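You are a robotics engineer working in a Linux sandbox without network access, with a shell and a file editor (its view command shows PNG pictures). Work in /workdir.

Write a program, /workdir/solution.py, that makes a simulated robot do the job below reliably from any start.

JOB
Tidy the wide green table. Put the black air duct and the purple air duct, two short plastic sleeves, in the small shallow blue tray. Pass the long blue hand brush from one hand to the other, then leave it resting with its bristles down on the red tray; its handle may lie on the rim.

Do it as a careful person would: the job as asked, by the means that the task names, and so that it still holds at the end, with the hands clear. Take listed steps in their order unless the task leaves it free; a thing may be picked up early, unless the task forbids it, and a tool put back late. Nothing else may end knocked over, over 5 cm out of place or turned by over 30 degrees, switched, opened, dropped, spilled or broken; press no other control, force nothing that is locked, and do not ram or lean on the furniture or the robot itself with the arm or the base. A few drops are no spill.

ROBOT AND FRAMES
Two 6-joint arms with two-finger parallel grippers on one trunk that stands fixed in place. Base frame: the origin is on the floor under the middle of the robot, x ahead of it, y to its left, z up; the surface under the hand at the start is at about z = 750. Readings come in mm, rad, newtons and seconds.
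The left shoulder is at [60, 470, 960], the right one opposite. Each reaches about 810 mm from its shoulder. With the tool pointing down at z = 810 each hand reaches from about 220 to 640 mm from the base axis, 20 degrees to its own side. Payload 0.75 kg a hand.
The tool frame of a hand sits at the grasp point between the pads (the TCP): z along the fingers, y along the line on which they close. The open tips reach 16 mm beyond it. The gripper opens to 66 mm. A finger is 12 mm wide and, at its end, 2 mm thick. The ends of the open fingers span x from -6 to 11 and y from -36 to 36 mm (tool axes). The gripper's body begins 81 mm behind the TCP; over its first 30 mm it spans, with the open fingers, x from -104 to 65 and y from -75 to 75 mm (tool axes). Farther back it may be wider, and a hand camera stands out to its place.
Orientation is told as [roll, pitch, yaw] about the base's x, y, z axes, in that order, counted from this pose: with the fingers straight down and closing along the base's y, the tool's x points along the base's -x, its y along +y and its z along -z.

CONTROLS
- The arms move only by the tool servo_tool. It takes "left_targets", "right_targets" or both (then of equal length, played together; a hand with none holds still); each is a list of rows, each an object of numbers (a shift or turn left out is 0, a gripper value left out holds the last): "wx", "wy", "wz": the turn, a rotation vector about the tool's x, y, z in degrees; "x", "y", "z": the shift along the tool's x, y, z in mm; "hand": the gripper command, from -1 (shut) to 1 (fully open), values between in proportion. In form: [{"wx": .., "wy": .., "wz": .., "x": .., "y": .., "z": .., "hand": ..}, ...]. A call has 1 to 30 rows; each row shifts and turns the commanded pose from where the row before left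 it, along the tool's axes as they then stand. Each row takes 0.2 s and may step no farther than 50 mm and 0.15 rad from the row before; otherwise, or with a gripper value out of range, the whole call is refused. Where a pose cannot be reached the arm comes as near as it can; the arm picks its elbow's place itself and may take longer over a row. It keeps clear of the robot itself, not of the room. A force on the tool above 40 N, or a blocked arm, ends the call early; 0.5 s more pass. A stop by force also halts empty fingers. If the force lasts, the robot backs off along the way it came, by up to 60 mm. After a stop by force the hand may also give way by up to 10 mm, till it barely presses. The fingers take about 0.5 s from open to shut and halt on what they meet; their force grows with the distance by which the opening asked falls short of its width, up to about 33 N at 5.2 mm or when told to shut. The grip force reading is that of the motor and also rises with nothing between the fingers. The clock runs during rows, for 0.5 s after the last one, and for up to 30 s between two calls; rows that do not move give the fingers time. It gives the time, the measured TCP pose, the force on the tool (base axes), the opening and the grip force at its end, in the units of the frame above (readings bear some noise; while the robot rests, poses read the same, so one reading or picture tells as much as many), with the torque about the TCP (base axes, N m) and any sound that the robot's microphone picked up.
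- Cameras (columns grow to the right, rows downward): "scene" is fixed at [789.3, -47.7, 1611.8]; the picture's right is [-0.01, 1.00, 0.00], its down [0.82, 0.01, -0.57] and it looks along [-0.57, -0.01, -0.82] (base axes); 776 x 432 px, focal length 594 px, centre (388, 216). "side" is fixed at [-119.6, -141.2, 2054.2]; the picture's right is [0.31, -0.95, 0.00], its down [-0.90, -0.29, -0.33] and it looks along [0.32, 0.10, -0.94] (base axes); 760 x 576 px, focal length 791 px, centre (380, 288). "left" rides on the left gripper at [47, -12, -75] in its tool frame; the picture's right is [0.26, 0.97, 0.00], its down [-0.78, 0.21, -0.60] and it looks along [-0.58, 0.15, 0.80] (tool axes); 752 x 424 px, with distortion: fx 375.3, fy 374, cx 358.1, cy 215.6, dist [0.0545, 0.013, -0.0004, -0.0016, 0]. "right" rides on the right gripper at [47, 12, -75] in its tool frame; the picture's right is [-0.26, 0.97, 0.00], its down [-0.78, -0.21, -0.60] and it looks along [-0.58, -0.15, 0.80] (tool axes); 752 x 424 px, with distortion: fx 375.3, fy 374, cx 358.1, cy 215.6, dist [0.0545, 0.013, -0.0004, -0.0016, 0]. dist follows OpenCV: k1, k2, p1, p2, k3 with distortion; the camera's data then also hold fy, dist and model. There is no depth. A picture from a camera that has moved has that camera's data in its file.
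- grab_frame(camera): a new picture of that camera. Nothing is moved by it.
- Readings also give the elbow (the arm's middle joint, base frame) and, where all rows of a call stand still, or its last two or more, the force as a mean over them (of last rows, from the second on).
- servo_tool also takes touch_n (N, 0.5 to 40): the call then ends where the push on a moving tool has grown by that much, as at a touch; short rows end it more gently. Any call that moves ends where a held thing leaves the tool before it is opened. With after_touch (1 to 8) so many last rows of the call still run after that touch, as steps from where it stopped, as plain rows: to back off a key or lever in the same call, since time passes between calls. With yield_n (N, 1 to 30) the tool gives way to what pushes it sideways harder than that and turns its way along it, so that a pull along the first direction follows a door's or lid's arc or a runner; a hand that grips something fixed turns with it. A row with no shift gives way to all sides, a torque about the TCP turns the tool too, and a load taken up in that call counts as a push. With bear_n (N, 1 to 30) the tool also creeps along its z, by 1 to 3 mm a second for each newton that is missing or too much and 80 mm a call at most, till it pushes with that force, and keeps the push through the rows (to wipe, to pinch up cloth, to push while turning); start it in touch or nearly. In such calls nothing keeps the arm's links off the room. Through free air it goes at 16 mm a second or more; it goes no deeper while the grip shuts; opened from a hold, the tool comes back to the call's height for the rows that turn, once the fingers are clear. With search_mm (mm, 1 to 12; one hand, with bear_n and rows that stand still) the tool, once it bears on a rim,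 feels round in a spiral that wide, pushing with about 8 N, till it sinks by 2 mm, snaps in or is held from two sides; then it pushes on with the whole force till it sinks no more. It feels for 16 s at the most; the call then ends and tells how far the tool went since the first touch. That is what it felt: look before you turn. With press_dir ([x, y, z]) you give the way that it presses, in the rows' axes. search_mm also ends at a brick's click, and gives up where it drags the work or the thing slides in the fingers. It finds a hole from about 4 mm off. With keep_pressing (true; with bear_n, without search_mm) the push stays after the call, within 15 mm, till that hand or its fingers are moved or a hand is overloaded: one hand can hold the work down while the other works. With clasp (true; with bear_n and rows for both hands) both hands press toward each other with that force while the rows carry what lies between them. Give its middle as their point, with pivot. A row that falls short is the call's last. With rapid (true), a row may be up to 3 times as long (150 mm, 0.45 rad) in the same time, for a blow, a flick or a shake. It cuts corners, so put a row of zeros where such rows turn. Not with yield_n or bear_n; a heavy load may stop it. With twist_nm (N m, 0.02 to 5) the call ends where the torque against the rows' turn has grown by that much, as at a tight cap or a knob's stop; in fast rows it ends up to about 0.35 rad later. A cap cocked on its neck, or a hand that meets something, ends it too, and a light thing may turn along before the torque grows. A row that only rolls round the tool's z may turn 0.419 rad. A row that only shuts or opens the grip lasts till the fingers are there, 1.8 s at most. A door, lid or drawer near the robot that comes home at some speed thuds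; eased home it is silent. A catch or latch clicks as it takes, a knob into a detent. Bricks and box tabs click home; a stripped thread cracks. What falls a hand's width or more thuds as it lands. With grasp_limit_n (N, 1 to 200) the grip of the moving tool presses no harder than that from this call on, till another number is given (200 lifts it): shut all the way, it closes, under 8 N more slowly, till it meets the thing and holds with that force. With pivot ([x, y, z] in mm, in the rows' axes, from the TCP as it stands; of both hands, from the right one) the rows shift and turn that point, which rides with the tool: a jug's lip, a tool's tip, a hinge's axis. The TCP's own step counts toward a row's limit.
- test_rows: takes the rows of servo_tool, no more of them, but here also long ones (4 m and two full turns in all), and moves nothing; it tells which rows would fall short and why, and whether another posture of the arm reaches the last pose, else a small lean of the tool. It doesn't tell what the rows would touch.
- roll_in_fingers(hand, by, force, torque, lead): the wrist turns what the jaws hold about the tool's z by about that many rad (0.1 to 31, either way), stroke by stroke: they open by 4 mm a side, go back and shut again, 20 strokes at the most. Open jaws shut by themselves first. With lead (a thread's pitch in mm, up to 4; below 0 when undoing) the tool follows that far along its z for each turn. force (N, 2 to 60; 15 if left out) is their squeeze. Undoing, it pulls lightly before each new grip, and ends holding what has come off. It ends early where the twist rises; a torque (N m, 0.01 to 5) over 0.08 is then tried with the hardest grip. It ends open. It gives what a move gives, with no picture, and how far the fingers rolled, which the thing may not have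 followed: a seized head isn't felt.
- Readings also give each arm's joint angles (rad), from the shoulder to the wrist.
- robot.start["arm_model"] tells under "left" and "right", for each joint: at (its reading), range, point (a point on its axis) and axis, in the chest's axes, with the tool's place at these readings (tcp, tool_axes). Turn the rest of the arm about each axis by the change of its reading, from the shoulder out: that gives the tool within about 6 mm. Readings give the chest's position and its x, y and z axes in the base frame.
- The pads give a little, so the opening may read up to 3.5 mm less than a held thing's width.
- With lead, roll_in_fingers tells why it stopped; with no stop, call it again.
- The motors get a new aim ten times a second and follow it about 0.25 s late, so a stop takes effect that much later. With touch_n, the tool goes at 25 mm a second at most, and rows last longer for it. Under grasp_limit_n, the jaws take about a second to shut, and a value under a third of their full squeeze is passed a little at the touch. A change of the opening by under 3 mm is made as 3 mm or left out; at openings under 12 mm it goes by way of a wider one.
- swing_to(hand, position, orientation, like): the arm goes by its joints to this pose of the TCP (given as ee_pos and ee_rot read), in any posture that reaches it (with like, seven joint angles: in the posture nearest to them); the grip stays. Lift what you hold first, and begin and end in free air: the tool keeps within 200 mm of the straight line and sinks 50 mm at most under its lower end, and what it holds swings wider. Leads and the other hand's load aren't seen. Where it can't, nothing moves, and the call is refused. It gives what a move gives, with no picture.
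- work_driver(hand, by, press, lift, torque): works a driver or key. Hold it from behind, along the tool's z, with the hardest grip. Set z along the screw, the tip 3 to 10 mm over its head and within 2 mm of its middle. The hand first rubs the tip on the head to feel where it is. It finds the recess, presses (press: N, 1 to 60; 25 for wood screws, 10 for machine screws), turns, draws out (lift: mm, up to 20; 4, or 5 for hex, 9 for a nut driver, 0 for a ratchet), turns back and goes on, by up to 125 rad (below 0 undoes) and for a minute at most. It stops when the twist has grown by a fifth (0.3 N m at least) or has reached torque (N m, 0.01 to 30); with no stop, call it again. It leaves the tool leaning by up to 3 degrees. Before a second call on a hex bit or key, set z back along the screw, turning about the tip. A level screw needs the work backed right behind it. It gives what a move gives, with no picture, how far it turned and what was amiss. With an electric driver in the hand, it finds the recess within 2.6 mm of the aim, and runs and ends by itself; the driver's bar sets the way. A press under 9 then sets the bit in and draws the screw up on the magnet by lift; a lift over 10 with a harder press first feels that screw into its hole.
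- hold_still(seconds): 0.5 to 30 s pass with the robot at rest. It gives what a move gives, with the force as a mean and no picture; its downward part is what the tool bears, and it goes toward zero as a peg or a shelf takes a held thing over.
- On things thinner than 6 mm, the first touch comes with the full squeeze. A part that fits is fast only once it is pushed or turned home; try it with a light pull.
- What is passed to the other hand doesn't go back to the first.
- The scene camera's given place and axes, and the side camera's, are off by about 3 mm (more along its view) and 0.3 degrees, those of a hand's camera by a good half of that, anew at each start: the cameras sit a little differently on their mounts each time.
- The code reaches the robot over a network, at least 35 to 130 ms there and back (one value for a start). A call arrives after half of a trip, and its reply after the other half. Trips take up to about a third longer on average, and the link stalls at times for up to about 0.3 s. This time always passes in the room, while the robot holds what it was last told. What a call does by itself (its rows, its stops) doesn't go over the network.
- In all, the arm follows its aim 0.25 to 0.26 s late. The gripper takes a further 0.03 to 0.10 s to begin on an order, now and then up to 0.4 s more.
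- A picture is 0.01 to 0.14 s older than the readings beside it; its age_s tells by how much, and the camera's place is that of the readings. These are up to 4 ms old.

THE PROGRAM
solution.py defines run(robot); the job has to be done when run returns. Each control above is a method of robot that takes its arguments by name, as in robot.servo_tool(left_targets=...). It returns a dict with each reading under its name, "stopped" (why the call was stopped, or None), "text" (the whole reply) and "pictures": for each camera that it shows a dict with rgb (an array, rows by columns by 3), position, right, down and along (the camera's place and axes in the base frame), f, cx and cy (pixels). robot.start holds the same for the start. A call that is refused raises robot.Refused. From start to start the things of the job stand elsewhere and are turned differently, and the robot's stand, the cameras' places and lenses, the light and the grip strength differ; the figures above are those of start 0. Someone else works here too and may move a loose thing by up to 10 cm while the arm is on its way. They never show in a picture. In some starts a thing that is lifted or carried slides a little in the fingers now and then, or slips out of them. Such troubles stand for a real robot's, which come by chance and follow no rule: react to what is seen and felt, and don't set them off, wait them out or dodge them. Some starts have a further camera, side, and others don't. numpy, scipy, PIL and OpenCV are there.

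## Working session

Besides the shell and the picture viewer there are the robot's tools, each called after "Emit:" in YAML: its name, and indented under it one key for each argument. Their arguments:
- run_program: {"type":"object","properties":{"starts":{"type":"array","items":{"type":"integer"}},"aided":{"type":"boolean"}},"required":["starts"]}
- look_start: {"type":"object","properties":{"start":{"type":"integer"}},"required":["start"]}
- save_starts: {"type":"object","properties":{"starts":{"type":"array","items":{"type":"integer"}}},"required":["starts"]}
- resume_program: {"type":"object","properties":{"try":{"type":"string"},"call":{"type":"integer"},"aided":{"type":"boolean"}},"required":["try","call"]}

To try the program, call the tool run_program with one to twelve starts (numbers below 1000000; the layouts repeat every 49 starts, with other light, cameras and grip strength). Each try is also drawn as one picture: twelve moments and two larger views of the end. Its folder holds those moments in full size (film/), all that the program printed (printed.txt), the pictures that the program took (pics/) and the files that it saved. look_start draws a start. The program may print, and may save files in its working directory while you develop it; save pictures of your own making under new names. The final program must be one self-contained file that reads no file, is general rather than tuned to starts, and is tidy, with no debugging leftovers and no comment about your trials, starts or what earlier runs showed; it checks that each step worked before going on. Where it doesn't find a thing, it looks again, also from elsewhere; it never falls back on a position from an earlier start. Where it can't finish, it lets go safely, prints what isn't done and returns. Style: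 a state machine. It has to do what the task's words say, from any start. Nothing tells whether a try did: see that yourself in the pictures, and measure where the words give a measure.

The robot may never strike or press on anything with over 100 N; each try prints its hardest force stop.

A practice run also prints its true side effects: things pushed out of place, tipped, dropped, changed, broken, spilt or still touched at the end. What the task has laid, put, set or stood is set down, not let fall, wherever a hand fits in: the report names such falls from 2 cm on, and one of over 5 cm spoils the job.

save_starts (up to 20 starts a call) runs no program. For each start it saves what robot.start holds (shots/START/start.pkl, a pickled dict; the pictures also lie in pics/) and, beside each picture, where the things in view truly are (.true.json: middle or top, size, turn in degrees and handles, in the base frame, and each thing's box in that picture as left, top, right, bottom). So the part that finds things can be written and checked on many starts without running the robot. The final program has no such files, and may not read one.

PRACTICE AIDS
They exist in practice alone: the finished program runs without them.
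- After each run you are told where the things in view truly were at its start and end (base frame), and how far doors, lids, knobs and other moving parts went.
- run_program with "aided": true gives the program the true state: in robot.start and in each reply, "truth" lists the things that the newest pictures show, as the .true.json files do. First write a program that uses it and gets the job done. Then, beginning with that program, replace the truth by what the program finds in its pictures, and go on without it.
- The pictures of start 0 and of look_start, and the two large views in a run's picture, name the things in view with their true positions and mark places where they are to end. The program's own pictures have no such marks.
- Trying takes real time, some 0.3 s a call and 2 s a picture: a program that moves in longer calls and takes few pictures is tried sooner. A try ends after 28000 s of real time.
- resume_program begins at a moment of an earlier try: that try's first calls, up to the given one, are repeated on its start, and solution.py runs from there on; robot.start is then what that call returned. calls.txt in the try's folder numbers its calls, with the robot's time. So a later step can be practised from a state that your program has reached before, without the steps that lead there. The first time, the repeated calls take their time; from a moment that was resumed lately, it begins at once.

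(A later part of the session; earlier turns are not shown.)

Emit:
run_program:
  starts: [5491,5492,5499,5503,5510,5514,5515,5519,5523,5530,5532,5535]

```text
start 5491: the program ran to its end; ended at 185 s after 117 calls; force stops 0; side effects: none; picture: runs/060_start5491/film.png
truly, at the start (base frame, mm): air duct middle [285.0, 62.0, 763.0], turned 133.0 degrees; blue tray middle [358.0, 197.0, 764.0], turned -4.0 degrees; air duct middle [384.0, 0.0, 763.0], turned 125.0 degrees; hand brush middle [247.0, -195.0, 789.0], turned 85.0 degrees; red reject tray middle [375.0, -200.0, 785.0], turned -90.0 degrees; fan power button middle [476.0, 195.0, 773.0], slid to -0.0 (shut 0.0, open 2.0); battery cell middle [495.0, 147.0, 768.0], turned -90.0 degrees; cell spring middle [495.0, 113.0, 763.0], slid to 1.3 (shut 0.0, open 3.0); fan housing middle [495.0, 190.0, 774.0], turned -90.0 degrees; motor lead middle [524.0, 261.0, 789.0]; fan housing middle [489.0, -70.0, 774.0], turned -95.0 degrees; air duct middle [570.0, 150.0, 763.0], turned -90.0 degrees; motor shaft middle [572.0, -5.0, 780.0], turned to 0.0 degrees (shut 0.0, open 360.0); impeller middle [572.0, 255.0, 789.0], turned -90.0 degrees; motor core middle [572.0, -5.0, 764.0], turned -90.0 degrees; trim ring middle [500.0, -308.0, 816.0], turned -90.0 degrees
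truly, at the end (base frame, mm): air duct middle [393.0, 195.0, 767.0], turned 145.0 degrees; blue tray middle [359.0, 197.0, 764.0], turned -4.0 degrees; air duct middle [327.0, 200.0, 767.0], turned 60.0 degrees; hand brush middle [383.0, -242.0, 802.0], turned 106.0 degrees; red reject tray middle [375.0, -200.0, 785.0], turned -90.0 degrees; trim ring middle [500.0, -308.0, 816.0], turned -90.0 degrees; fan power button middle [481.0, -356.0, 773.0], slid to -0.0 (shut 0.0, open 2.0); handle cover middle [500.0, -397.0, 781.0], turned -90.0 degrees; air duct middle [500.0, -306.0, 799.0], turned -90.0 degrees; impeller middle [500.0, -306.0, 797.0], turned -90.0 degrees; hand fan middle [500.0, -361.0, 774.0], turned -90.0 degrees; motor core middle [500.0, -303.0, 772.0], turned -90.0 degrees; handle cover middle [498.0, 336.0, 760.0], turned -6.0 degrees; handle cover middle [504.0, 338.0, 757.0], turned 7.0 degrees; handle cover middle [501.0, 336.0, 754.0], turned -3.0 degrees; handle cover middle [498.0, 338.0, 751.0], turned 4.0 degrees
truly, parts that move: fan power button slides from 0 (shut) to 2 (open) mm: -0 at the start, -0 to -0 on the way, -0 at the end; cell spring slides from 0 (shut) to 3 (open) mm: 1.3 at the start, -0 to 1.3 on the way, 1.3 at the end; motor shaft turns from 0 (shut) to 360 (open) degrees: 0 at the start, 0 to 0 on the way, 0 at the end
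The job is done.

start 5492: the program ran to its end; ended at 185 s after 133 calls; force stops 0; side effects: none; picture: runs/060_start5492/film.png
truly, at the start (base frame, mm): air duct middle [269.0, 145.0, 763.0], turned 136.0 degrees; blue tray middle [337.0, 260.0, 764.0], turned -171.0 degrees; air duct middle [440.0, 51.0, 763.0], turned 60.0 degrees; hand brush middle [277.0, -348.0, 789.0], turned 87.0 degrees; red reject tray middle [425.0, -250.0, 785.0], turned -90.0 degrees; fan power button middle [526.0, 145.0, 773.0], slid to -0.0 (shut 0.0, open 2.0); trim ring middle [550.0, -359.0, 816.0], turned -90.0 degrees; fan housing middle [545.0, 140.0, 774.0], turned -90.0 degrees; air duct middle [550.0, -356.0, 799.0], turned -90.0 degrees; impeller middle [550.0, -356.0, 797.0], turned -90.0 degrees; battery cell middle [545.0, 97.0, 768.0], turned -90.0 degrees; fan housing middle [539.0, -120.0, 774.0], turned -95.0 degrees; motor lead middle [574.0, 211.0, 789.0]; fan power button middle [531.0, -406.0, 773.0], slid to -0.0 (shut 0.0, open 2.0); handle cover middle [548.0, 286.0, 760.0], turned -6.0 degrees; hand fan middle [550.0, -411.0, 774.0], turned -90.0 degrees
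truly, at the end (base frame, mm): air duct middle [367.0, 264.0, 767.0], turned 139.0 degrees; blue tray middle [338.0, 259.0, 764.0], turned -171.0 degrees; air duct middle [307.0, 253.0, 767.0], turned -9.0 degrees; hand brush middle [384.0, -182.0, 805.0], turned -65.0 degrees; red reject tray middle [425.0, -250.0, 785.0], turned -90.0 degrees; trim ring middle [550.0, -359.0, 816.0], turned -90.0 degrees; air duct middle [550.0, -356.0, 799.0], turned -90.0 degrees; fan power button middle [531.0, -406.0, 773.0], slid to -0.0 (shut 0.0, open 2.0); impeller middle [550.0, -356.0, 797.0], turned -90.0 degrees; handle cover middle [550.0, -447.0, 781.0], turned -90.0 degrees; hand fan middle [550.0, -411.0, 774.0], turned -90.0 degrees; handle cover middle [548.0, 286.0, 760.0], turned -6.0 degrees; handle cover middle [554.0, 288.0, 757.0], turned 7.0 degrees; handle cover middle [548.0, 288.0, 751.0], turned 4.0 degrees; handle cover middle [551.0, 286.0, 754.0], turned -3.0 degrees; trim ring middle [645.0, -358.0, 816.0], turned -90.0 degrees
truly, parts that move: fan power button slides from 0 (shut) to 2 (open) mm: -0 at the start, -0 to -0 on the way, -0 at the end; motor shaft turns from 0 (shut) to 360 (open) degrees: 0 at the start, 0 to 0 on the way, 0 at the end; cell spring slides from 0 (shut) to 3 (open) mm: -0 at the start, -0 to -0 on the way, -0 at the end
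The job is done.

start 5499: the program ran to its end; ended at 159 s after 119 calls; force stops 0; side effects: none; picture: runs/060_start5499/film.png
truly, at the start (base frame, mm): air duct middle [263.0, -33.0, 763.0], turned -64.0 degrees; blue tray middle [395.0, 291.0, 764.0], turned 59.0 degrees; air duct middle [401.0, 54.0, 763.0], turned -146.0 degrees; hand brush middle [264.0, -277.0, 789.0], turned 79.0 degrees; red reject tray middle [425.0, -200.0, 785.0], turned -90.0 degrees; trim ring middle [550.0, -308.0, 816.0], turned -90.0 degrees; air duct middle [550.0, -306.0, 799.0], turned -90.0 degrees; impeller middle [550.0, -306.0, 797.0], turned -90.0 degrees; cell spring middle [533.0, -146.0, 764.0], slid to -0.0 (shut 0.0, open 3.0); fan power button middle [531.0, -356.0, 773.0], slid to -0.0 (shut 0.0, open 2.0); hand fan middle [550.0, -360.0, 774.0], turned -90.0 degrees; fan housing middle [539.0, -70.0, 774.0], turned -95.0 degrees; trim ring middle [645.0, -308.0, 816.0], turned -90.0 degrees; handle cover middle [550.0, -397.0, 781.0], turned -90.0 degrees; impeller middle [605.0, -160.0, 757.0], turned -90.0 degrees; air duct middle [645.0, -306.0, 799.0], turned -90.0 degrees
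truly, at the end (base frame, mm): air duct middle [414.0, 319.0, 767.0], turned -36.0 degrees; blue tray middle [395.0, 290.0, 764.0], turned 59.0 degrees; air duct middle [377.0, 262.0, 767.0], turned -149.0 degrees; hand brush middle [405.0, -170.0, 801.0], turned -74.0 degrees; red reject tray middle [425.0, -200.0, 785.0], turned -90.0 degrees; trim ring middle [550.0, -308.0, 816.0], turned -90.0 degrees; fan power button middle [531.0, -356.0, 773.0], slid to -0.0 (shut 0.0, open 2.0); handle cover middle [550.0, -397.0, 781.0], turned -90.0 degrees; air duct middle [550.0, -306.0, 799.0], turned -90.0 degrees; impeller middle [550.0, -306.0, 797.0], turned -90.0 degrees; hand fan middle [550.0, -360.0, 774.0], turned -90.0 degrees; handle cover middle [548.0, 336.0, 760.0], turned -6.0 degrees; handle cover middle [554.0, 338.0, 757.0], turned 7.0 degrees; handle cover middle [548.0, 338.0, 751.0], turned 4.0 degrees; fan power button middle [625.0, -356.0, 773.0], slid to -0.0 (shut 0.0, open 2.0); fan housing middle [545.0, 191.0, 774.0], turned -90.0 degrees
truly, parts that move: cell spring slides from 0 (shut) to 3 (open) mm: -0 at the start, -0 to -0 on the way, -0 at the end; fan power button slides from 0 (shut) to 2 (open) mm: -0 at the start, -0 to -0 on the way, -0 at the end; motor shaft turns from 0 (shut) to 360 (open) degrees: 0 at the start, 0 to 0 on the way, 0 at the end
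The job is done.

start 5503: the program ran to its end; ended at 199 s after 133 calls; force stops 0; side effects: none; picture: runs/060_start5503/film.png
truly, at the start (base frame, mm): air duct middle [244.0, 69.0, 763.0], turned -17.0 degrees; blue tray middle [338.0, 261.0, 764.0], turned 108.0 degrees; air duct middle [361.0, 108.0, 763.0], turned -9.0 degrees; hand brush middle [223.0, -248.0, 789.0], turned 81.0 degrees; red reject tray middle [375.0, -200.0, 785.0], turned -90.0 degrees; trim ring middle [500.0, -308.0, 816.0], turned -90.0 degrees; fan housing middle [489.0, -70.0, 774.0], turned -95.0 degrees; air duct middle [500.0, -306.0, 799.0], turned -90.0 degrees; impeller middle [500.0, -306.0, 797.0], turned -90.0 degrees; impeller middle [555.0, -160.0, 757.0], turned -90.0 degrees; trim ring middle [595.0, -308.0, 816.0], turned -90.0 degrees; hand fan middle [500.0, -361.0, 774.0], turned -90.0 degrees; air duct middle [592.0, -85.0, 763.0], turned -90.0 degrees; air duct middle [595.0, -306.0, 799.0], turned -90.0 degrees; impeller middle [595.0, -306.0, 797.0], turned -90.0 degrees; motor shaft middle [572.0, -5.0, 780.0], turned to 0.0 degrees (shut 0.0, open 360.0)
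truly, at the end (base frame, mm): air duct middle [349.0, 231.0, 767.0], turned 5.0 degrees; blue tray middle [338.0, 261.0, 764.0], turned 108.0 degrees; air duct middle [328.0, 294.0, 767.0], turned 83.0 degrees; hand brush middle [346.0, -156.0, 802.0], turned -81.0 degrees; red reject tray middle [375.0, -200.0, 785.0], turned -90.0 degrees; trim ring middle [500.0, -308.0, 816.0], turned -90.0 degrees; fan power button middle [481.0, -356.0, 773.0], slid to -0.0 (shut 0.0, open 2.0); handle cover middle [500.0, -397.0, 781.0], turned -90.0 degrees; air duct middle [500.0, -306.0, 799.0], turned -90.0 degrees; impeller middle [500.0, -306.0, 797.0], turned -90.0 degrees; hand fan middle [500.0, -361.0, 774.0], turned -90.0 degrees; handle cover middle [498.0, 336.0, 760.0], turned -6.0 degrees; motor core middle [500.0, -303.0, 772.0], turned -90.0 degrees; handle cover middle [504.0, 338.0, 757.0], turned 7.0 degrees; handle cover middle [501.0, 336.0, 754.0], turned -3.0 degrees; handle cover middle [498.0, 338.0, 751.0], turned 4.0 degrees
truly, parts that move: motor shaft turns from 0 (shut) to 360 (open) degrees: 0 at the start, 0 to 0 on the way, 0 at the end; fan power button slides from 0 (shut) to 2 (open) mm: -0 at the start, -0 to -0 on the way, -0 at the end; cell spring slides from 0 (shut) to 3 (open) mm: 1.3 at the start, 1.3 to 1.3 on the way, 1.3 at the end
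The job is done.

start 5510: the program ran to its end; ended at 333 s after 207 calls; force stops 0; side effects: none; picture: runs/060_start5510/film.png
truly, at the start (base frame, mm): air duct middle [281.0, 163.0, 763.0], turned -96.0 degrees; blue tray middle [380.0, 180.0, 764.0], turned -90.0 degrees; air duct middle [237.0, -7.0, 763.0], turned 91.0 degrees; hand brush middle [237.0, -374.0, 789.0], turned 98.0 degrees; red reject tray middle [375.0, -250.0, 785.0], turned -90.0 degrees; trim ring middle [500.0, -358.0, 816.0], turned -90.0 degrees; air duct middle [500.0, -356.0, 799.0], turned -90.0 degrees; impeller middle [500.0, -356.0, 797.0], turned -90.0 degrees; trim ring middle [595.0, -358.0, 816.0], turned -90.0 degrees; motor core middle [500.0, -353.0, 772.0], turned -90.0 degrees; fan power button middle [481.0, -406.0, 773.0], slid to -0.0 (shut 0.0, open 2.0); air duct middle [595.0, -356.0, 799.0], turned -90.0 degrees; hand fan middle [500.0, -411.0, 774.0], turned -90.0 degrees; impeller middle [595.0, -356.0, 797.0], turned -90.0 degrees; handle cover middle [500.0, -447.0, 781.0], turned -90.0 degrees; fan power button middle [575.0, -406.0, 773.0], slid to -0.0 (shut 0.0, open 2.0)
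truly, at the end (base frame, mm): air duct middle [385.0, 137.0, 767.0], turned -63.0 degrees; blue tray middle [389.0, 184.0, 764.0], turned -86.0 degrees; air duct middle [389.0, 202.0, 767.0], turned 63.0 degrees; hand brush middle [338.0, -221.0, 801.0], turned -80.0 degrees; red reject tray middle [375.0, -250.0, 785.0], turned -90.0 degrees; trim ring middle [500.0, -358.0, 816.0], turned -90.0 degrees; air duct middle [500.0, -356.0, 799.0], turned -90.0 degrees; impeller middle [500.0, -356.0, 797.0], turned -90.0 degrees; fan power button middle [481.0, -406.0, 773.0], slid to -0.0 (shut 0.0, open 2.0); handle cover middle [500.0, -447.0, 781.0], turned -90.0 degrees; hand fan middle [500.0, -411.0, 774.0], turned -90.0 degrees; motor core middle [500.0, -353.0, 772.0], turned -90.0 degrees; handle cover middle [498.0, 286.0, 760.0], turned -6.0 degrees; handle cover middle [504.0, 288.0, 757.0], turned 7.0 degrees; handle cover middle [498.0, 288.0, 751.0], turned 4.0 degrees; handle cover middle [501.0, 286.0, 754.0], turned -3.0 degrees
truly, parts that move: fan power button slides from 0 (shut) to 2 (open) mm: -0 at the start, -0 to -0 on the way, -0 at the end; cell spring slides from 0 (shut) to 3 (open) mm: 1.3 at the start, -0 to 1.3 on the way, 1.3 at the end; motor shaft turns from 0 (shut) to 360 (open) degrees: 0 at the start, 0 to 0 on the way, 0 at the end
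Not done: black duct

start 5514: the program ran to its end; ended at 166 s after 125 calls; force stops 0; side effects: none; picture: runs/060_start5514/film.png
truly, at the start (base frame, mm): air duct middle [292.0, 30.0, 763.0], turned 135.0 degrees; blue tray middle [276.0, 180.0, 764.0], turned -72.0 degrees; air duct middle [396.0, 141.0, 763.0], turned 114.0 degrees; hand brush middle [228.0, -227.0, 789.0], turned -88.0 degrees; red reject tray middle [375.0, -250.0, 785.0], turned -90.0 degrees; fan power button middle [476.0, 145.0, 773.0], slid to -0.0 (shut 0.0, open 2.0); battery cell middle [495.0, 97.0, 768.0], turned -90.0 degrees; fan housing middle [495.0, 141.0, 774.0], turned -90.0 degrees; cell spring middle [495.0, 63.0, 763.0], slid to 1.3 (shut 0.0, open 3.0); cell spring middle [483.0, -196.0, 764.0], slid to -0.0 (shut 0.0, open 3.0); fan power button middle [470.0, -114.0, 773.0], slid to -0.0 (shut 0.0, open 2.0); motor lead middle [523.0, 211.0, 789.0]; trim ring middle [500.0, -358.0, 816.0], turned -90.0 degrees; fan housing middle [489.0, -120.0, 774.0], turned -95.0 degrees; air duct middle [500.0, -356.0, 799.0], turned -90.0 degrees; impeller middle [500.0, -356.0, 797.0], turned -90.0 degrees
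truly, at the end (base frame, mm): air duct middle [266.0, 210.0, 767.0], turned 78.0 degrees; blue tray middle [276.0, 179.0, 764.0], turned -72.0 degrees; air duct middle [287.0, 148.0, 767.0], turned 128.0 degrees; hand brush middle [373.0, -204.0, 803.0], turned -89.0 degrees; red reject tray middle [375.0, -250.0, 785.0], turned -90.0 degrees; trim ring middle [500.0, -358.0, 816.0], turned -90.0 degrees; air duct middle [500.0, -356.0, 799.0], turned -90.0 degrees; impeller middle [500.0, -356.0, 797.0], turned -90.0 degrees; fan power button middle [481.0, -406.0, 773.0], slid to -0.0 (shut 0.0, open 2.0); handle cover middle [500.0, -447.0, 781.0], turned -90.0 degrees; hand fan middle [500.0, -410.0, 774.0], turned -90.0 degrees; motor core middle [500.0, -353.0, 772.0], turned -90.0 degrees; handle cover middle [498.0, 286.0, 760.0], turned -6.0 degrees; handle cover middle [504.0, 288.0, 757.0], turned 7.0 degrees; handle cover middle [498.0, 288.0, 751.0], turned 4.0 degrees; handle cover middle [501.0, 286.0, 754.0], turned -3.0 degrees
truly, parts that move: fan power button slides from 0 (shut) to 2 (open) mm: -0 at the start, -0 to -0 on the way, -0 at the end; cell spring slides from 0 (shut) to 3 (open) mm: 1.3 at the start, -0 to 1.3 on the way, -0 at the end; motor shaft turns from 0 (shut) to 360 (open) degrees: 0 at the start, 0 to 0 on the way, 0 at the end
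The job is done.

start 5515: the program ran to its end; ended at 192 s after 138 calls; force stops 0; side effects: none; picture: runs/060_start5515/film.png
truly, at the start (base frame, mm): air duct middle [323.0, -1.0, 763.0], turned 92.0 degrees; blue tray middle [304.0, 260.0, 764.0], turned -29.0 degrees; air duct middle [440.0, 17.0, 763.0], turned -1.0 degrees; hand brush middle [265.0, -263.0, 789.0], turned 78.0 degrees; red reject tray middle [425.0, -200.0, 785.0], turned -90.0 degrees; trim ring middle [550.0, -309.0, 816.0], turned -90.0 degrees; air duct middle [550.0, -306.0, 799.0], turned -90.0 degrees; impeller middle [550.0, -306.0, 797.0], turned -90.0 degrees; cell spring middle [533.0, -146.0, 764.0], slid to -0.0 (shut 0.0, open 3.0); fan power button middle [526.0, 195.0, 773.0], slid to -0.0 (shut 0.0, open 2.0); fan power button middle [531.0, -356.0, 773.0], slid to -0.0 (shut 0.0, open 2.0); fan housing middle [539.0, -70.0, 774.0], turned -95.0 degrees; hand fan middle [550.0, -361.0, 774.0], turned -90.0 degrees; battery cell middle [545.0, 147.0, 768.0], turned -90.0 degrees; fan housing middle [545.0, 190.0, 774.0], turned -90.0 degrees; impeller middle [605.0, -160.0, 757.0], turned -90.0 degrees
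truly, at the end (base frame, mm): air duct middle [278.0, 276.0, 767.0], turned 39.0 degrees; blue tray middle [304.0, 260.0, 764.0], turned -29.0 degrees; air duct middle [334.0, 245.0, 767.0], turned -62.0 degrees; hand brush middle [410.0, -162.0, 802.0], turned -73.0 degrees; red reject tray middle [425.0, -200.0, 785.0], turned -90.0 degrees; trim ring middle [550.0, -309.0, 816.0], turned -90.0 degrees; fan power button middle [531.0, -356.0, 773.0], slid to -0.0 (shut 0.0, open 2.0); handle cover middle [550.0, -397.0, 781.0], turned -90.0 degrees; air duct middle [550.0, -306.0, 799.0], turned -90.0 degrees; impeller middle [550.0, -306.0, 797.0], turned -90.0 degrees; hand fan middle [550.0, -361.0, 774.0], turned -90.0 degrees; fan housing middle [545.0, 190.0, 774.0], turned -90.0 degrees; fan power button middle [625.0, -356.0, 773.0], slid to -0.0 (shut 0.0, open 2.0); trim ring middle [645.0, -308.0, 816.0], turned -90.0 degrees; handle cover middle [645.0, -397.0, 781.0], turned -90.0 degrees; air duct middle [645.0, -306.0, 799.0], turned -90.0 degrees
truly, parts that move: cell spring slides from 0 (shut) to 3 (open) mm: -0 at the start, -0 to 1.3 on the way, -0 at the end; fan power button slides from 0 (shut) to 2 (open) mm: -0 at the start, -0 to -0 on the way, -0 at the end; motor shaft turns from 0 (shut) to 360 (open) degrees: 0 at the start, 0 to 0 on the way, 0 at the end
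The job is done.

start 5519: the program ran to its end; ended at 192 s after 121 calls; force stops 0; side effects: none; picture: runs/060_start5519/film.png
truly, at the start (base frame, mm): air duct middle [235.0, 83.0, 763.0], turned -101.0 degrees; blue tray middle [291.0, 233.0, 764.0], turned -159.0 degrees; air duct middle [362.0, -30.0, 763.0], turned -88.0 degrees; hand brush middle [230.0, -259.0, 789.0], turned -95.0 degrees; red reject tray middle [375.0, -250.0, 785.0], turned -90.0 degrees; fan power button middle [476.0, 145.0, 773.0], slid to -0.0 (shut 0.0, open 2.0); battery cell middle [495.0, 97.0, 768.0], turned -90.0 degrees; fan housing middle [495.0, 140.0, 774.0], turned -90.0 degrees; cell spring middle [495.0, 63.0, 763.0], slid to 1.3 (shut 0.0, open 3.0); motor lead middle [524.0, 211.0, 789.0]; air duct middle [570.0, 100.0, 763.0], turned -90.0 degrees; trim ring middle [500.0, -358.0, 816.0], turned -90.0 degrees; impeller middle [572.0, 205.0, 789.0], turned -90.0 degrees; fan housing middle [489.0, -120.0, 774.0], turned -95.0 degrees; air duct middle [500.0, -356.0, 799.0], turned -90.0 degrees; impeller middle [500.0, -356.0, 797.0], turned -90.0 degrees
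truly, at the end (base frame, mm): air duct middle [322.0, 244.0, 767.0], turned 25.0 degrees; blue tray middle [292.0, 232.0, 764.0], turned -159.0 degrees; air duct middle [261.0, 219.0, 767.0], turned -129.0 degrees; hand brush middle [347.0, -289.0, 802.0], turned 91.0 degrees; red reject tray middle [373.0, -248.0, 785.0], turned -90.0 degrees; trim ring middle [500.0, -358.0, 816.0], turned -90.0 degrees; air duct middle [500.0, -356.0, 799.0], turned -90.0 degrees; impeller middle [500.0, -356.0, 797.0], turned -90.0 degrees; fan power button middle [481.0, -406.0, 773.0], slid to -0.0 (shut 0.0, open 2.0); handle cover middle [500.0, -447.0, 781.0], turned -90.0 degrees; hand fan middle [500.0, -411.0, 774.0], turned -90.0 degrees; motor core middle [500.0, -353.0, 772.0], turned -90.0 degrees; handle cover middle [498.0, 286.0, 760.0], turned -6.0 degrees; trim ring middle [595.0, -358.0, 816.0], turned -90.0 degrees; handle cover middle [504.0, 288.0, 757.0], turned 7.0 degrees; handle cover middle [498.0, 288.0, 751.0], turned 4.0 degrees
truly, parts that move: fan power button slides from 0 (shut) to 2 (open) mm: -0 at the start, -0 to -0 on the way, -0 at the end; cell spring slides from 0 (shut) to 3 (open) mm: 1.3 at the start, 1.3 to 1.3 on the way, 1.3 at the end; motor shaft turns from 0 (shut) to 360 (open) degrees: 0 at the start, 0 to 0 on the way, 0 at the end
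The job is done.

start 5523: the program ran to its end; ended at 167 s after 113 calls; force stops 0; side effects: none; picture: runs/060_start5523/film.png
truly, at the start (base frame, mm): air duct middle [243.0, 242.0, 763.0], turned 97.0 degrees; blue tray middle [366.0, 197.0, 764.0], turned 108.0 degrees; air duct middle [337.0, 10.0, 763.0], turned -165.0 degrees; hand brush middle [230.0, -68.0, 789.0], turned -91.0 degrees; red reject tray middle [375.0, -200.0, 785.0], turned -90.0 degrees; fan power button middle [470.0, -64.0, 773.0], slid to -0.0 (shut 0.0, open 2.0); fan housing middle [489.0, -70.0, 774.0], turned -95.0 degrees; cell spring middle [483.0, -146.0, 764.0], slid to -0.0 (shut 0.0, open 3.0); trim ring middle [500.0, -308.0, 816.0], turned -90.0 degrees; impeller middle [555.0, -160.0, 757.0], turned -90.0 degrees; motor shaft middle [572.0, -5.0, 780.0], turned to 0.0 degrees (shut 0.0, open 360.0); air duct middle [500.0, -306.0, 799.0], turned -90.0 degrees; impeller middle [500.0, -306.0, 797.0], turned -90.0 degrees; fan power button middle [476.0, 195.0, 773.0], slid to -0.0 (shut 0.0, open 2.0); motor core middle [572.0, -5.0, 764.0], turned -90.0 degrees; battery cell middle [495.0, 147.0, 768.0], turned -90.0 degrees
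truly, at the end (base frame, mm): air duct middle [361.0, 224.0, 767.0], turned 116.0 degrees; blue tray middle [371.0, 193.0, 764.0], turned 109.0 degrees; air duct middle [380.0, 165.0, 767.0], turned -117.0 degrees; hand brush middle [373.0, -153.0, 803.0], turned -89.0 degrees; red reject tray middle [375.0, -200.0, 785.0], turned -90.0 degrees; trim ring middle [500.0, -308.0, 816.0], turned -90.0 degrees; fan power button middle [481.0, -356.0, 773.0], slid to -0.0 (shut 0.0, open 2.0); handle cover middle [500.0, -397.0, 781.0], turned -90.0 degrees; air duct middle [500.0, -306.0, 799.0], turned -90.0 degrees; impeller middle [500.0, -306.0, 797.0], turned -90.0 degrees; hand fan middle [500.0, -360.0, 774.0], turned -90.0 degrees; motor core middle [500.0, -303.0, 772.0], turned -90.0 degrees; handle cover middle [498.0, 336.0, 760.0], turned -6.0 degrees; handle cover middle [504.0, 338.0, 757.0], turned 7.0 degrees; handle cover middle [501.0, 336.0, 754.0], turned -3.0 degrees; handle cover middle [498.0, 338.0, 751.0], turned 4.0 degrees
truly, parts that move: fan power button slides from 0 (shut) to 2 (open) mm: -0 at the start, -0 to -0 on the way, -0 at the end; cell spring slides from 0 (shut) to 3 (open) mm: -0 at the start, -0 to 1.3 on the way, -0 at the end; motor shaft turns from 0 (shut) to 360 (open) degrees: 0 at the start, 0 to 0 on the way, 0 at the end
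The job is done.

start 5530: the program ran to its end; ended at 167 s after 115 calls; force stops 0; side effects: none; picture: runs/060_start5530/film.png
truly, at the start (base frame, mm): air duct middle [455.0, 76.0, 763.0], turned -139.0 degrees; blue tray middle [377.0, 227.0, 764.0], turned 148.0 degrees; air duct middle [341.0, -6.0, 763.0], turned 26.0 degrees; hand brush middle [268.0, -270.0, 789.0], turned 95.0 degrees; red reject tray middle [425.0, -200.0, 785.0], turned -90.0 degrees; fan power button middle [526.0, 195.0, 773.0], slid to -0.0 (shut 0.0, open 2.0); battery cell middle [545.0, 147.0, 768.0], turned -90.0 degrees; cell spring middle [545.0, 113.0, 763.0], slid to 1.3 (shut 0.0, open 3.0); fan housing middle [545.0, 190.0, 774.0], turned -90.0 degrees; fan housing middle [539.0, -70.0, 774.0], turned -95.0 degrees; motor lead middle [574.0, 261.0, 789.0]; air duct middle [620.0, 150.0, 763.0], turned -90.0 degrees; motor shaft middle [622.0, -5.0, 780.0], turned to 0.0 degrees (shut 0.0, open 360.0); impeller middle [622.0, 255.0, 789.0], turned -90.0 degrees; motor core middle [622.0, -5.0, 764.0], turned -90.0 degrees; trim ring middle [550.0, -309.0, 816.0], turned -90.0 degrees
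truly, at the end (base frame, mm): air duct middle [396.0, 209.0, 767.0], turned 175.0 degrees; blue tray middle [371.0, 228.0, 764.0], turned 148.0 degrees; air duct middle [345.0, 242.0, 767.0], turned -7.0 degrees; hand brush middle [430.0, -155.0, 803.0], turned -90.0 degrees; red reject tray middle [425.0, -200.0, 785.0], turned -90.0 degrees; trim ring middle [550.0, -309.0, 816.0], turned -90.0 degrees; fan power button middle [531.0, -356.0, 773.0], slid to -0.0 (shut 0.0, open 2.0); handle cover middle [550.0, -397.0, 781.0], turned -90.0 degrees; air duct middle [550.0, -306.0, 799.0], turned -90.0 degrees; impeller middle [550.0, -306.0, 797.0], turned -90.0 degrees; hand fan middle [550.0, -361.0, 774.0], turned -90.0 degrees; handle cover middle [548.0, 336.0, 760.0], turned -6.0 degrees; handle cover middle [554.0, 338.0, 757.0], turned 7.0 degrees; handle cover middle [548.0, 338.0, 751.0], turned 4.0 degrees; fan power button middle [625.0, -356.0, 773.0], slid to -0.0 (shut 0.0, open 2.0); trim ring middle [645.0, -308.0, 816.0], turned -90.0 degrees
truly, parts that move: fan power button slides from 0 (shut) to 2 (open) mm: -0 at the start, -0 to -0 on the way, -0 at the end; cell spring slides from 0 (shut) to 3 (open) mm: 1.3 at the start, -0 to 1.3 on the way, -0 at the end; motor shaft turns from 0 (shut) to 360 (open) degrees: 0 at the start, 0 to 0 on the way, 0 at the end
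The job is done.

start 5532: the program ran to its end; ended at 171 s after 127 calls; force stops 0; side effects: none; picture: runs/060_start5532/film.png
truly, at the start (base frame, mm): air duct middle [289.0, 57.0, 763.0], turned -82.0 degrees; blue tray middle [305.0, 212.0, 764.0], turned -48.0 degrees; air duct middle [465.0, 98.0, 763.0], turned 2.0 degrees; hand brush middle [252.0, -318.0, 789.0], turned 94.0 degrees; red reject tray middle [425.0, -250.0, 785.0], turned -90.0 degrees; fan power button middle [526.0, 145.0, 773.0], slid to -0.0 (shut 0.0, open 2.0); fan housing middle [545.0, 140.0, 774.0], turned -90.0 degrees; battery cell middle [545.0, 97.0, 768.0], turned -90.0 degrees; motor lead middle [574.0, 211.0, 789.0]; fan power button middle [520.0, -115.0, 773.0], slid to -0.0 (shut 0.0, open 2.0); handle cover middle [548.0, 286.0, 760.0], turned -6.0 degrees; air duct middle [620.0, 100.0, 763.0], turned -90.0 degrees; impeller middle [622.0, 205.0, 789.0], turned -90.0 degrees; handle cover middle [551.0, 286.0, 754.0], turned -3.0 degrees; handle cover middle [548.0, 288.0, 751.0], turned 4.0 degrees; handle cover middle [554.0, 288.0, 757.0], turned 7.0 degrees
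truly, at the end (base frame, mm): air duct middle [326.0, 188.0, 767.0], turned -114.0 degrees; blue tray middle [304.0, 213.0, 764.0], turned -48.0 degrees; air duct middle [283.0, 239.0, 767.0], turned 91.0 degrees; hand brush middle [387.0, -179.0, 805.0], turned -67.0 degrees; red reject tray middle [425.0, -250.0, 785.0], turned -90.0 degrees; trim ring middle [550.0, -359.0, 816.0], turned -90.0 degrees; air duct middle [550.0, -356.0, 799.0], turned -90.0 degrees; fan power button middle [531.0, -406.0, 773.0], slid to -0.0 (shut 0.0, open 2.0); impeller middle [550.0, -356.0, 797.0], turned -90.0 degrees; handle cover middle [550.0, -447.0, 781.0], turned -90.0 degrees; hand fan middle [550.0, -411.0, 774.0], turned -90.0 degrees; handle cover middle [548.0, 286.0, 760.0], turned -6.0 degrees; handle cover middle [554.0, 288.0, 757.0], turned 7.0 degrees; handle cover middle [548.0, 288.0, 751.0], turned 4.0 degrees; handle cover middle [551.0, 286.0, 754.0], turned -3.0 degrees; trim ring middle [645.0, -358.0, 816.0], turned -90.0 degrees
truly, parts that move: fan power button slides from 0 (shut) to 2 (open) mm: -0 at the start, -0 to -0 on the way, -0 at the end; cell spring slides from 0 (shut) to 3 (open) mm: 1.3 at the start, 1.3 to 1.3 on the way, 1.3 at the end; motor shaft turns from 0 (shut) to 360 (open) degrees: 0 at the start, 0 to 0 on the way, 0 at the end
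The job is done.

start 5535: the program ran to its end; ended at 176 s after 116 calls; force stops 0; side effects: none; picture: runs/060_start5535/film.png
truly, at the start (base frame, mm): air duct middle [241.0, 174.0, 763.0], turned 134.0 degrees; blue tray middle [353.0, 264.0, 764.0], turned -91.0 degrees; air duct middle [347.0, 30.0, 763.0], turned -8.0 degrees; hand brush middle [235.0, -285.0, 789.0], turned 96.0 degrees; red reject tray middle [375.0, -200.0, 785.0], turned -90.0 degrees; fan power button middle [476.0, 195.0, 773.0], slid to -0.0 (shut 0.0, open 2.0); fan housing middle [495.0, 191.0, 774.0], turned -90.0 degrees; battery cell middle [495.0, 147.0, 768.0], turned -90.0 degrees; motor lead middle [523.0, 261.0, 789.0]; fan power button middle [470.0, -64.0, 773.0], slid to -0.0 (shut 0.0, open 2.0); cell spring middle [495.0, 113.0, 763.0], slid to 1.3 (shut 0.0, open 3.0); fan housing middle [489.0, -70.0, 774.0], turned -95.0 degrees; impeller middle [572.0, 255.0, 789.0], turned -90.0 degrees; trim ring middle [500.0, -308.0, 816.0], turned -90.0 degrees; air duct middle [500.0, -306.0, 799.0], turned -90.0 degrees; impeller middle [500.0, -306.0, 797.0], turned -90.0 degrees
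truly, at the end (base frame, mm): air duct middle [352.0, 294.0, 767.0], turned 148.0 degrees; blue tray middle [353.0, 263.0, 764.0], turned -91.0 degrees; air duct middle [354.0, 231.0, 767.0], turned -99.0 degrees; hand brush middle [378.0, -233.0, 801.0], turned 105.0 degrees; red reject tray middle [375.0, -200.0, 785.0], turned -90.0 degrees; trim ring middle [500.0, -308.0, 816.0], turned -90.0 degrees; fan power button middle [481.0, -356.0, 773.0], slid to -0.0 (shut 0.0, open 2.0); handle cover middle [500.0, -397.0, 781.0], turned -90.0 degrees; air duct middle [500.0, -306.0, 799.0], turned -90.0 degrees; impeller middle [500.0, -306.0, 797.0], turned -90.0 degrees; hand fan middle [500.0, -360.0, 774.0], turned -90.0 degrees; handle cover middle [498.0, 336.0, 760.0], turned -6.0 degrees; motor core middle [500.0, -303.0, 772.0], turned -90.0 degrees; handle cover middle [504.0, 338.0, 757.0], turned 7.0 degrees; handle cover middle [501.0, 336.0, 754.0], turned -3.0 degrees; handle cover middle [498.0, 338.0, 751.0], turned 4.0 degrees
truly, parts that move: fan power button slides from 0 (shut) to 2 (open) mm: -0 at the start, -0 to -0 on the way, -0 at the end; cell spring slides from 0 (shut) to 3 (open) mm: 1.3 at the start, -0 to 1.3 on the way, -0 at the end; motor shaft turns from 0 (shut) to 360 (open) degrees: 0 at the start, 0 to 0 on the way, 0 at the end
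The job is done.
```

```bash
cd /workdir && ls runs/060_start5510 && cat runs/060_start5510/printed.txt && ls runs/060_start5510/pics | wc -l && cmp solution.py /tmp/solution_final_v4.py && echo same
```

```text
calls.txt
film
film.png
pics
printed.txt
solution.py
Not done: black duct
184
same
```

View /workdir/runs/060_start5510/film.png

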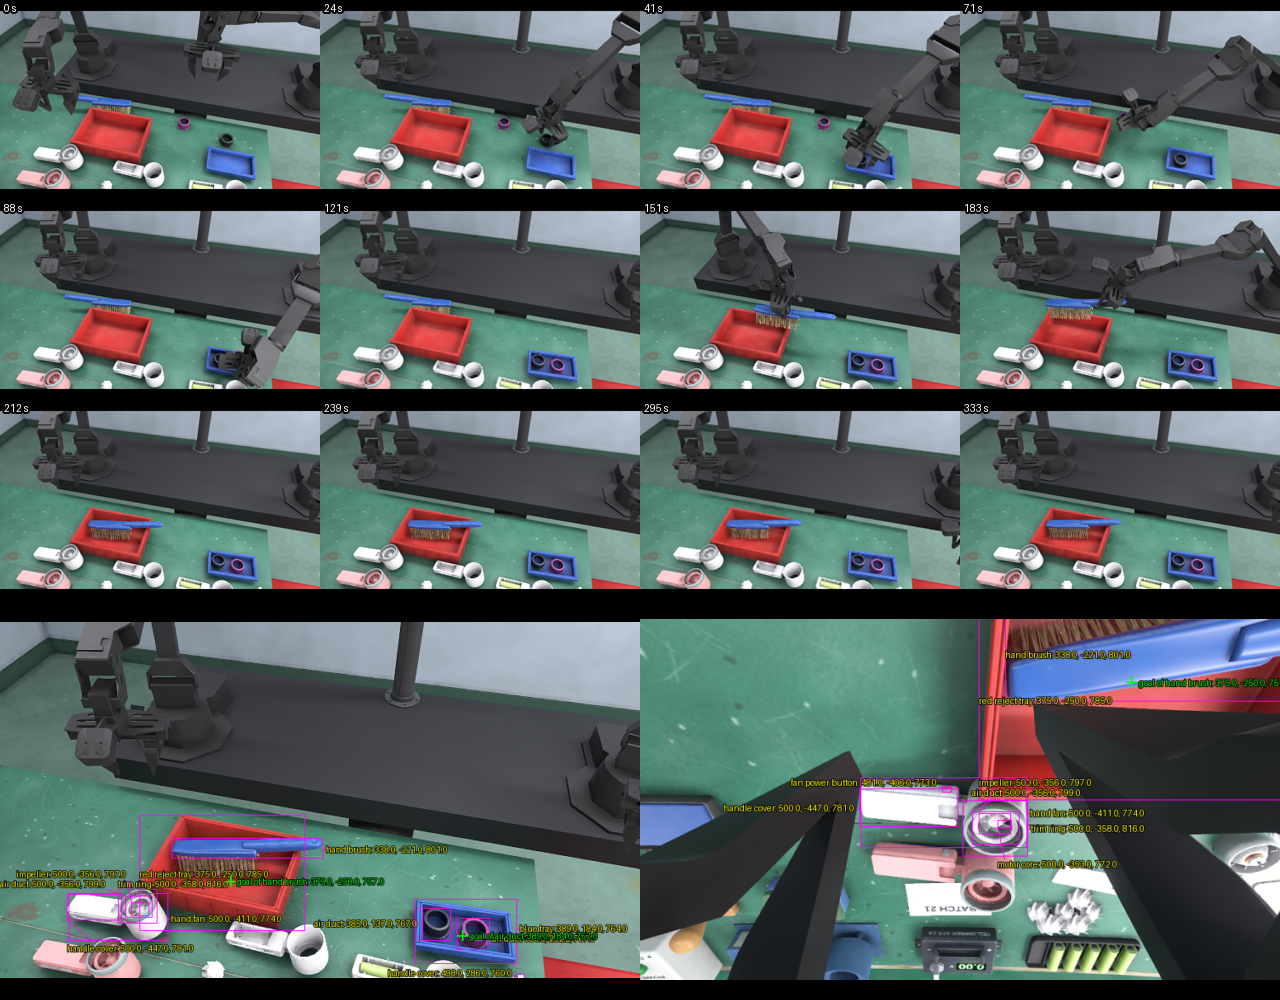

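```bash
cd /workdir && wc -l runs/060_start5510/calls.txt && cut -c1-170 runs/060_start5510/calls.txt | sed -n 105,210p; ls runs/060_start5510/pics | grep png | tr '\n' ' '
```

```text
207 runs/060_start5510/calls.txt
105 160.3 s servo_tool
106 161.1 s servo_tool
107 161.9 s servo_tool
108 162.7 s servo_tool
109 162.7 s grab_frame
110 164.5 s servo_tool
111 164.5 s grab_frame
112 165.9 s servo_tool
113 168.6 s servo_tool
114 170.2 s servo_tool
115 171.8 s servo_tool
116 177.2 s servo_tool
117 178.1 s servo_tool
118 178.2 s grab_frame
119 179.1 s grab_frame
120 179.3 s grab_frame
121 180.9 s servo_tool
122 182.5 s servo_tool
123 182.8 s grab_frame
124 182.9 s grab_frame
125 183.6 s grab_frame
126 185.0 s servo_tool
127 185.8 s servo_tool
128 186.2 s grab_frame
129 186.3 s grab_frame
130 186.9 s grab_frame
131 189.5 s servo_tool
132 190.3 s servo_tool
133 191.0 s servo_tool
134 192.8 s servo_tool
135 195.4 s servo_tool
136 197.2 s servo_tool
137 198.3 s servo_tool
138 198.3 s grab_frame
139 201.8 s servo_tool
140 202.3 s grab_frame
141 202.5 s grab_frame
142 205.4 s servo_tool
143 208.4 s servo_tool
144 208.5 s grab_frame
145 212.2 s servo_tool
146 212.5 s grab_frame
147 212.6 s grab_frame
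148 218.2 s servo_tool
149 221.0 s servo_tool
150 221.1 s grab_frame
151 224.6 s servo_tool
152 225.0 s grab_frame
153 225.1 s grab_frame
154 231.3 s servo_tool
155 234.3 s servo_tool
156 234.4 s grab_frame
157 238.4 s servo_tool
158 238.7 s grab_frame
159 238.9 s grab_frame
160 242.3 s servo_tool
161 245.3 s servo_tool
162 245.4 s grab_frame
163 248.8 s servo_tool
164 249.3 s grab_frame
165 249.4 s grab_frame
166 253.8 s servo_tool
167 256.6 s servo_tool
168 256.6 s grab_frame
169 260.1 s servo_tool
170 260.6 s grab_frame
171 260.7 s grab_frame
172 265.5 s servo_tool
173 269.7 s servo_tool
174 269.8 s grab_frame
175 273.6 s servo_tool
176 280.2 s servo_tool
177 281.8 s servo_tool
178 281.8 s grab_frame
179 286.9 s servo_tool
180 286.9 s grab_frame
181 288.5 s servo_tool
182 288.6 s grab_frame
183 290.1 s servo_tool
184 290.1 s grab_frame
185 291.5 s servo_tool
186 292.3 s servo_tool
187 293.0 s servo_tool
188 293.1 s grab_frame
189 294.3 s servo_tool
190 295.1 s servo_tool
191 296.2 s servo_tool
192 297.4 s servo_tool
193 299.0 s servo_tool
194 305.6 s servo_tool
195 308.4 s servo_tool
196 308.4 s grab_frame
197 309.0 s grab_frame
198 309.1 s grab_frame
199 317.6 s servo_tool
200 318.1 s grab_frame
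201 318.2 s grab_frame
202 322.5 s servo_tool
203 326.7 s servo_tool
204 326.7 s grab_frame
205 333.0 s servo_tool
206 333.3 s grab_frame
207 333.4 s grab_frame
000_left.png 000_right.png 000_scene.png 000_side.png 001_scene.png 002_side.png 007_left.png 010_left.png 012_left.png 015_left.png 019_left.png 025_scene.png 026_side.png 027_left.png 029_scene.png 030_side.png 031_left.png 038_left.png 042_left.png 045_left.png 046_scene.png 047_side.png 048_left.png 052_left.png 055_left.png 057_left.png 060_left.png 067_scene.png 068_side.png 069_left.png 070_scene.png 071_side.png 072_left.png 074_scene.png 075_side.png 076_left.png 086_left.png 090_left.png 094_right.png 098_right.png 101_right.png 103_right.png 107_scene.png 108_side.png 113_right.png 114_scene.png 115_side.png 117_left.png 120_left.png 126_left.png 128_left.png 136_left.png 137_scene.png 138_side.png 141_scene.png 142_side.png 143_left.png 146_scene.png 147_side.png 148_left.png 157_left.png 159_scene.png 160_side.png 163_left.png 165_scene.png 166_side.png 169_left.png 172_scene.png 173_side.png 176_left.png 179_scene.png 180_side.png 183_left.png 185_scene.png 186_side.png 189_left.png 191_scene.png 192_side.png 195_left.png 200_left.png 202_left.png 204_left.png 206_left.png 210_left.png 219_left.png 220_scene.png 221_side.png 223_scene.png 224_side.png 227_left.png 229_scene.png 230_side.png 
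```

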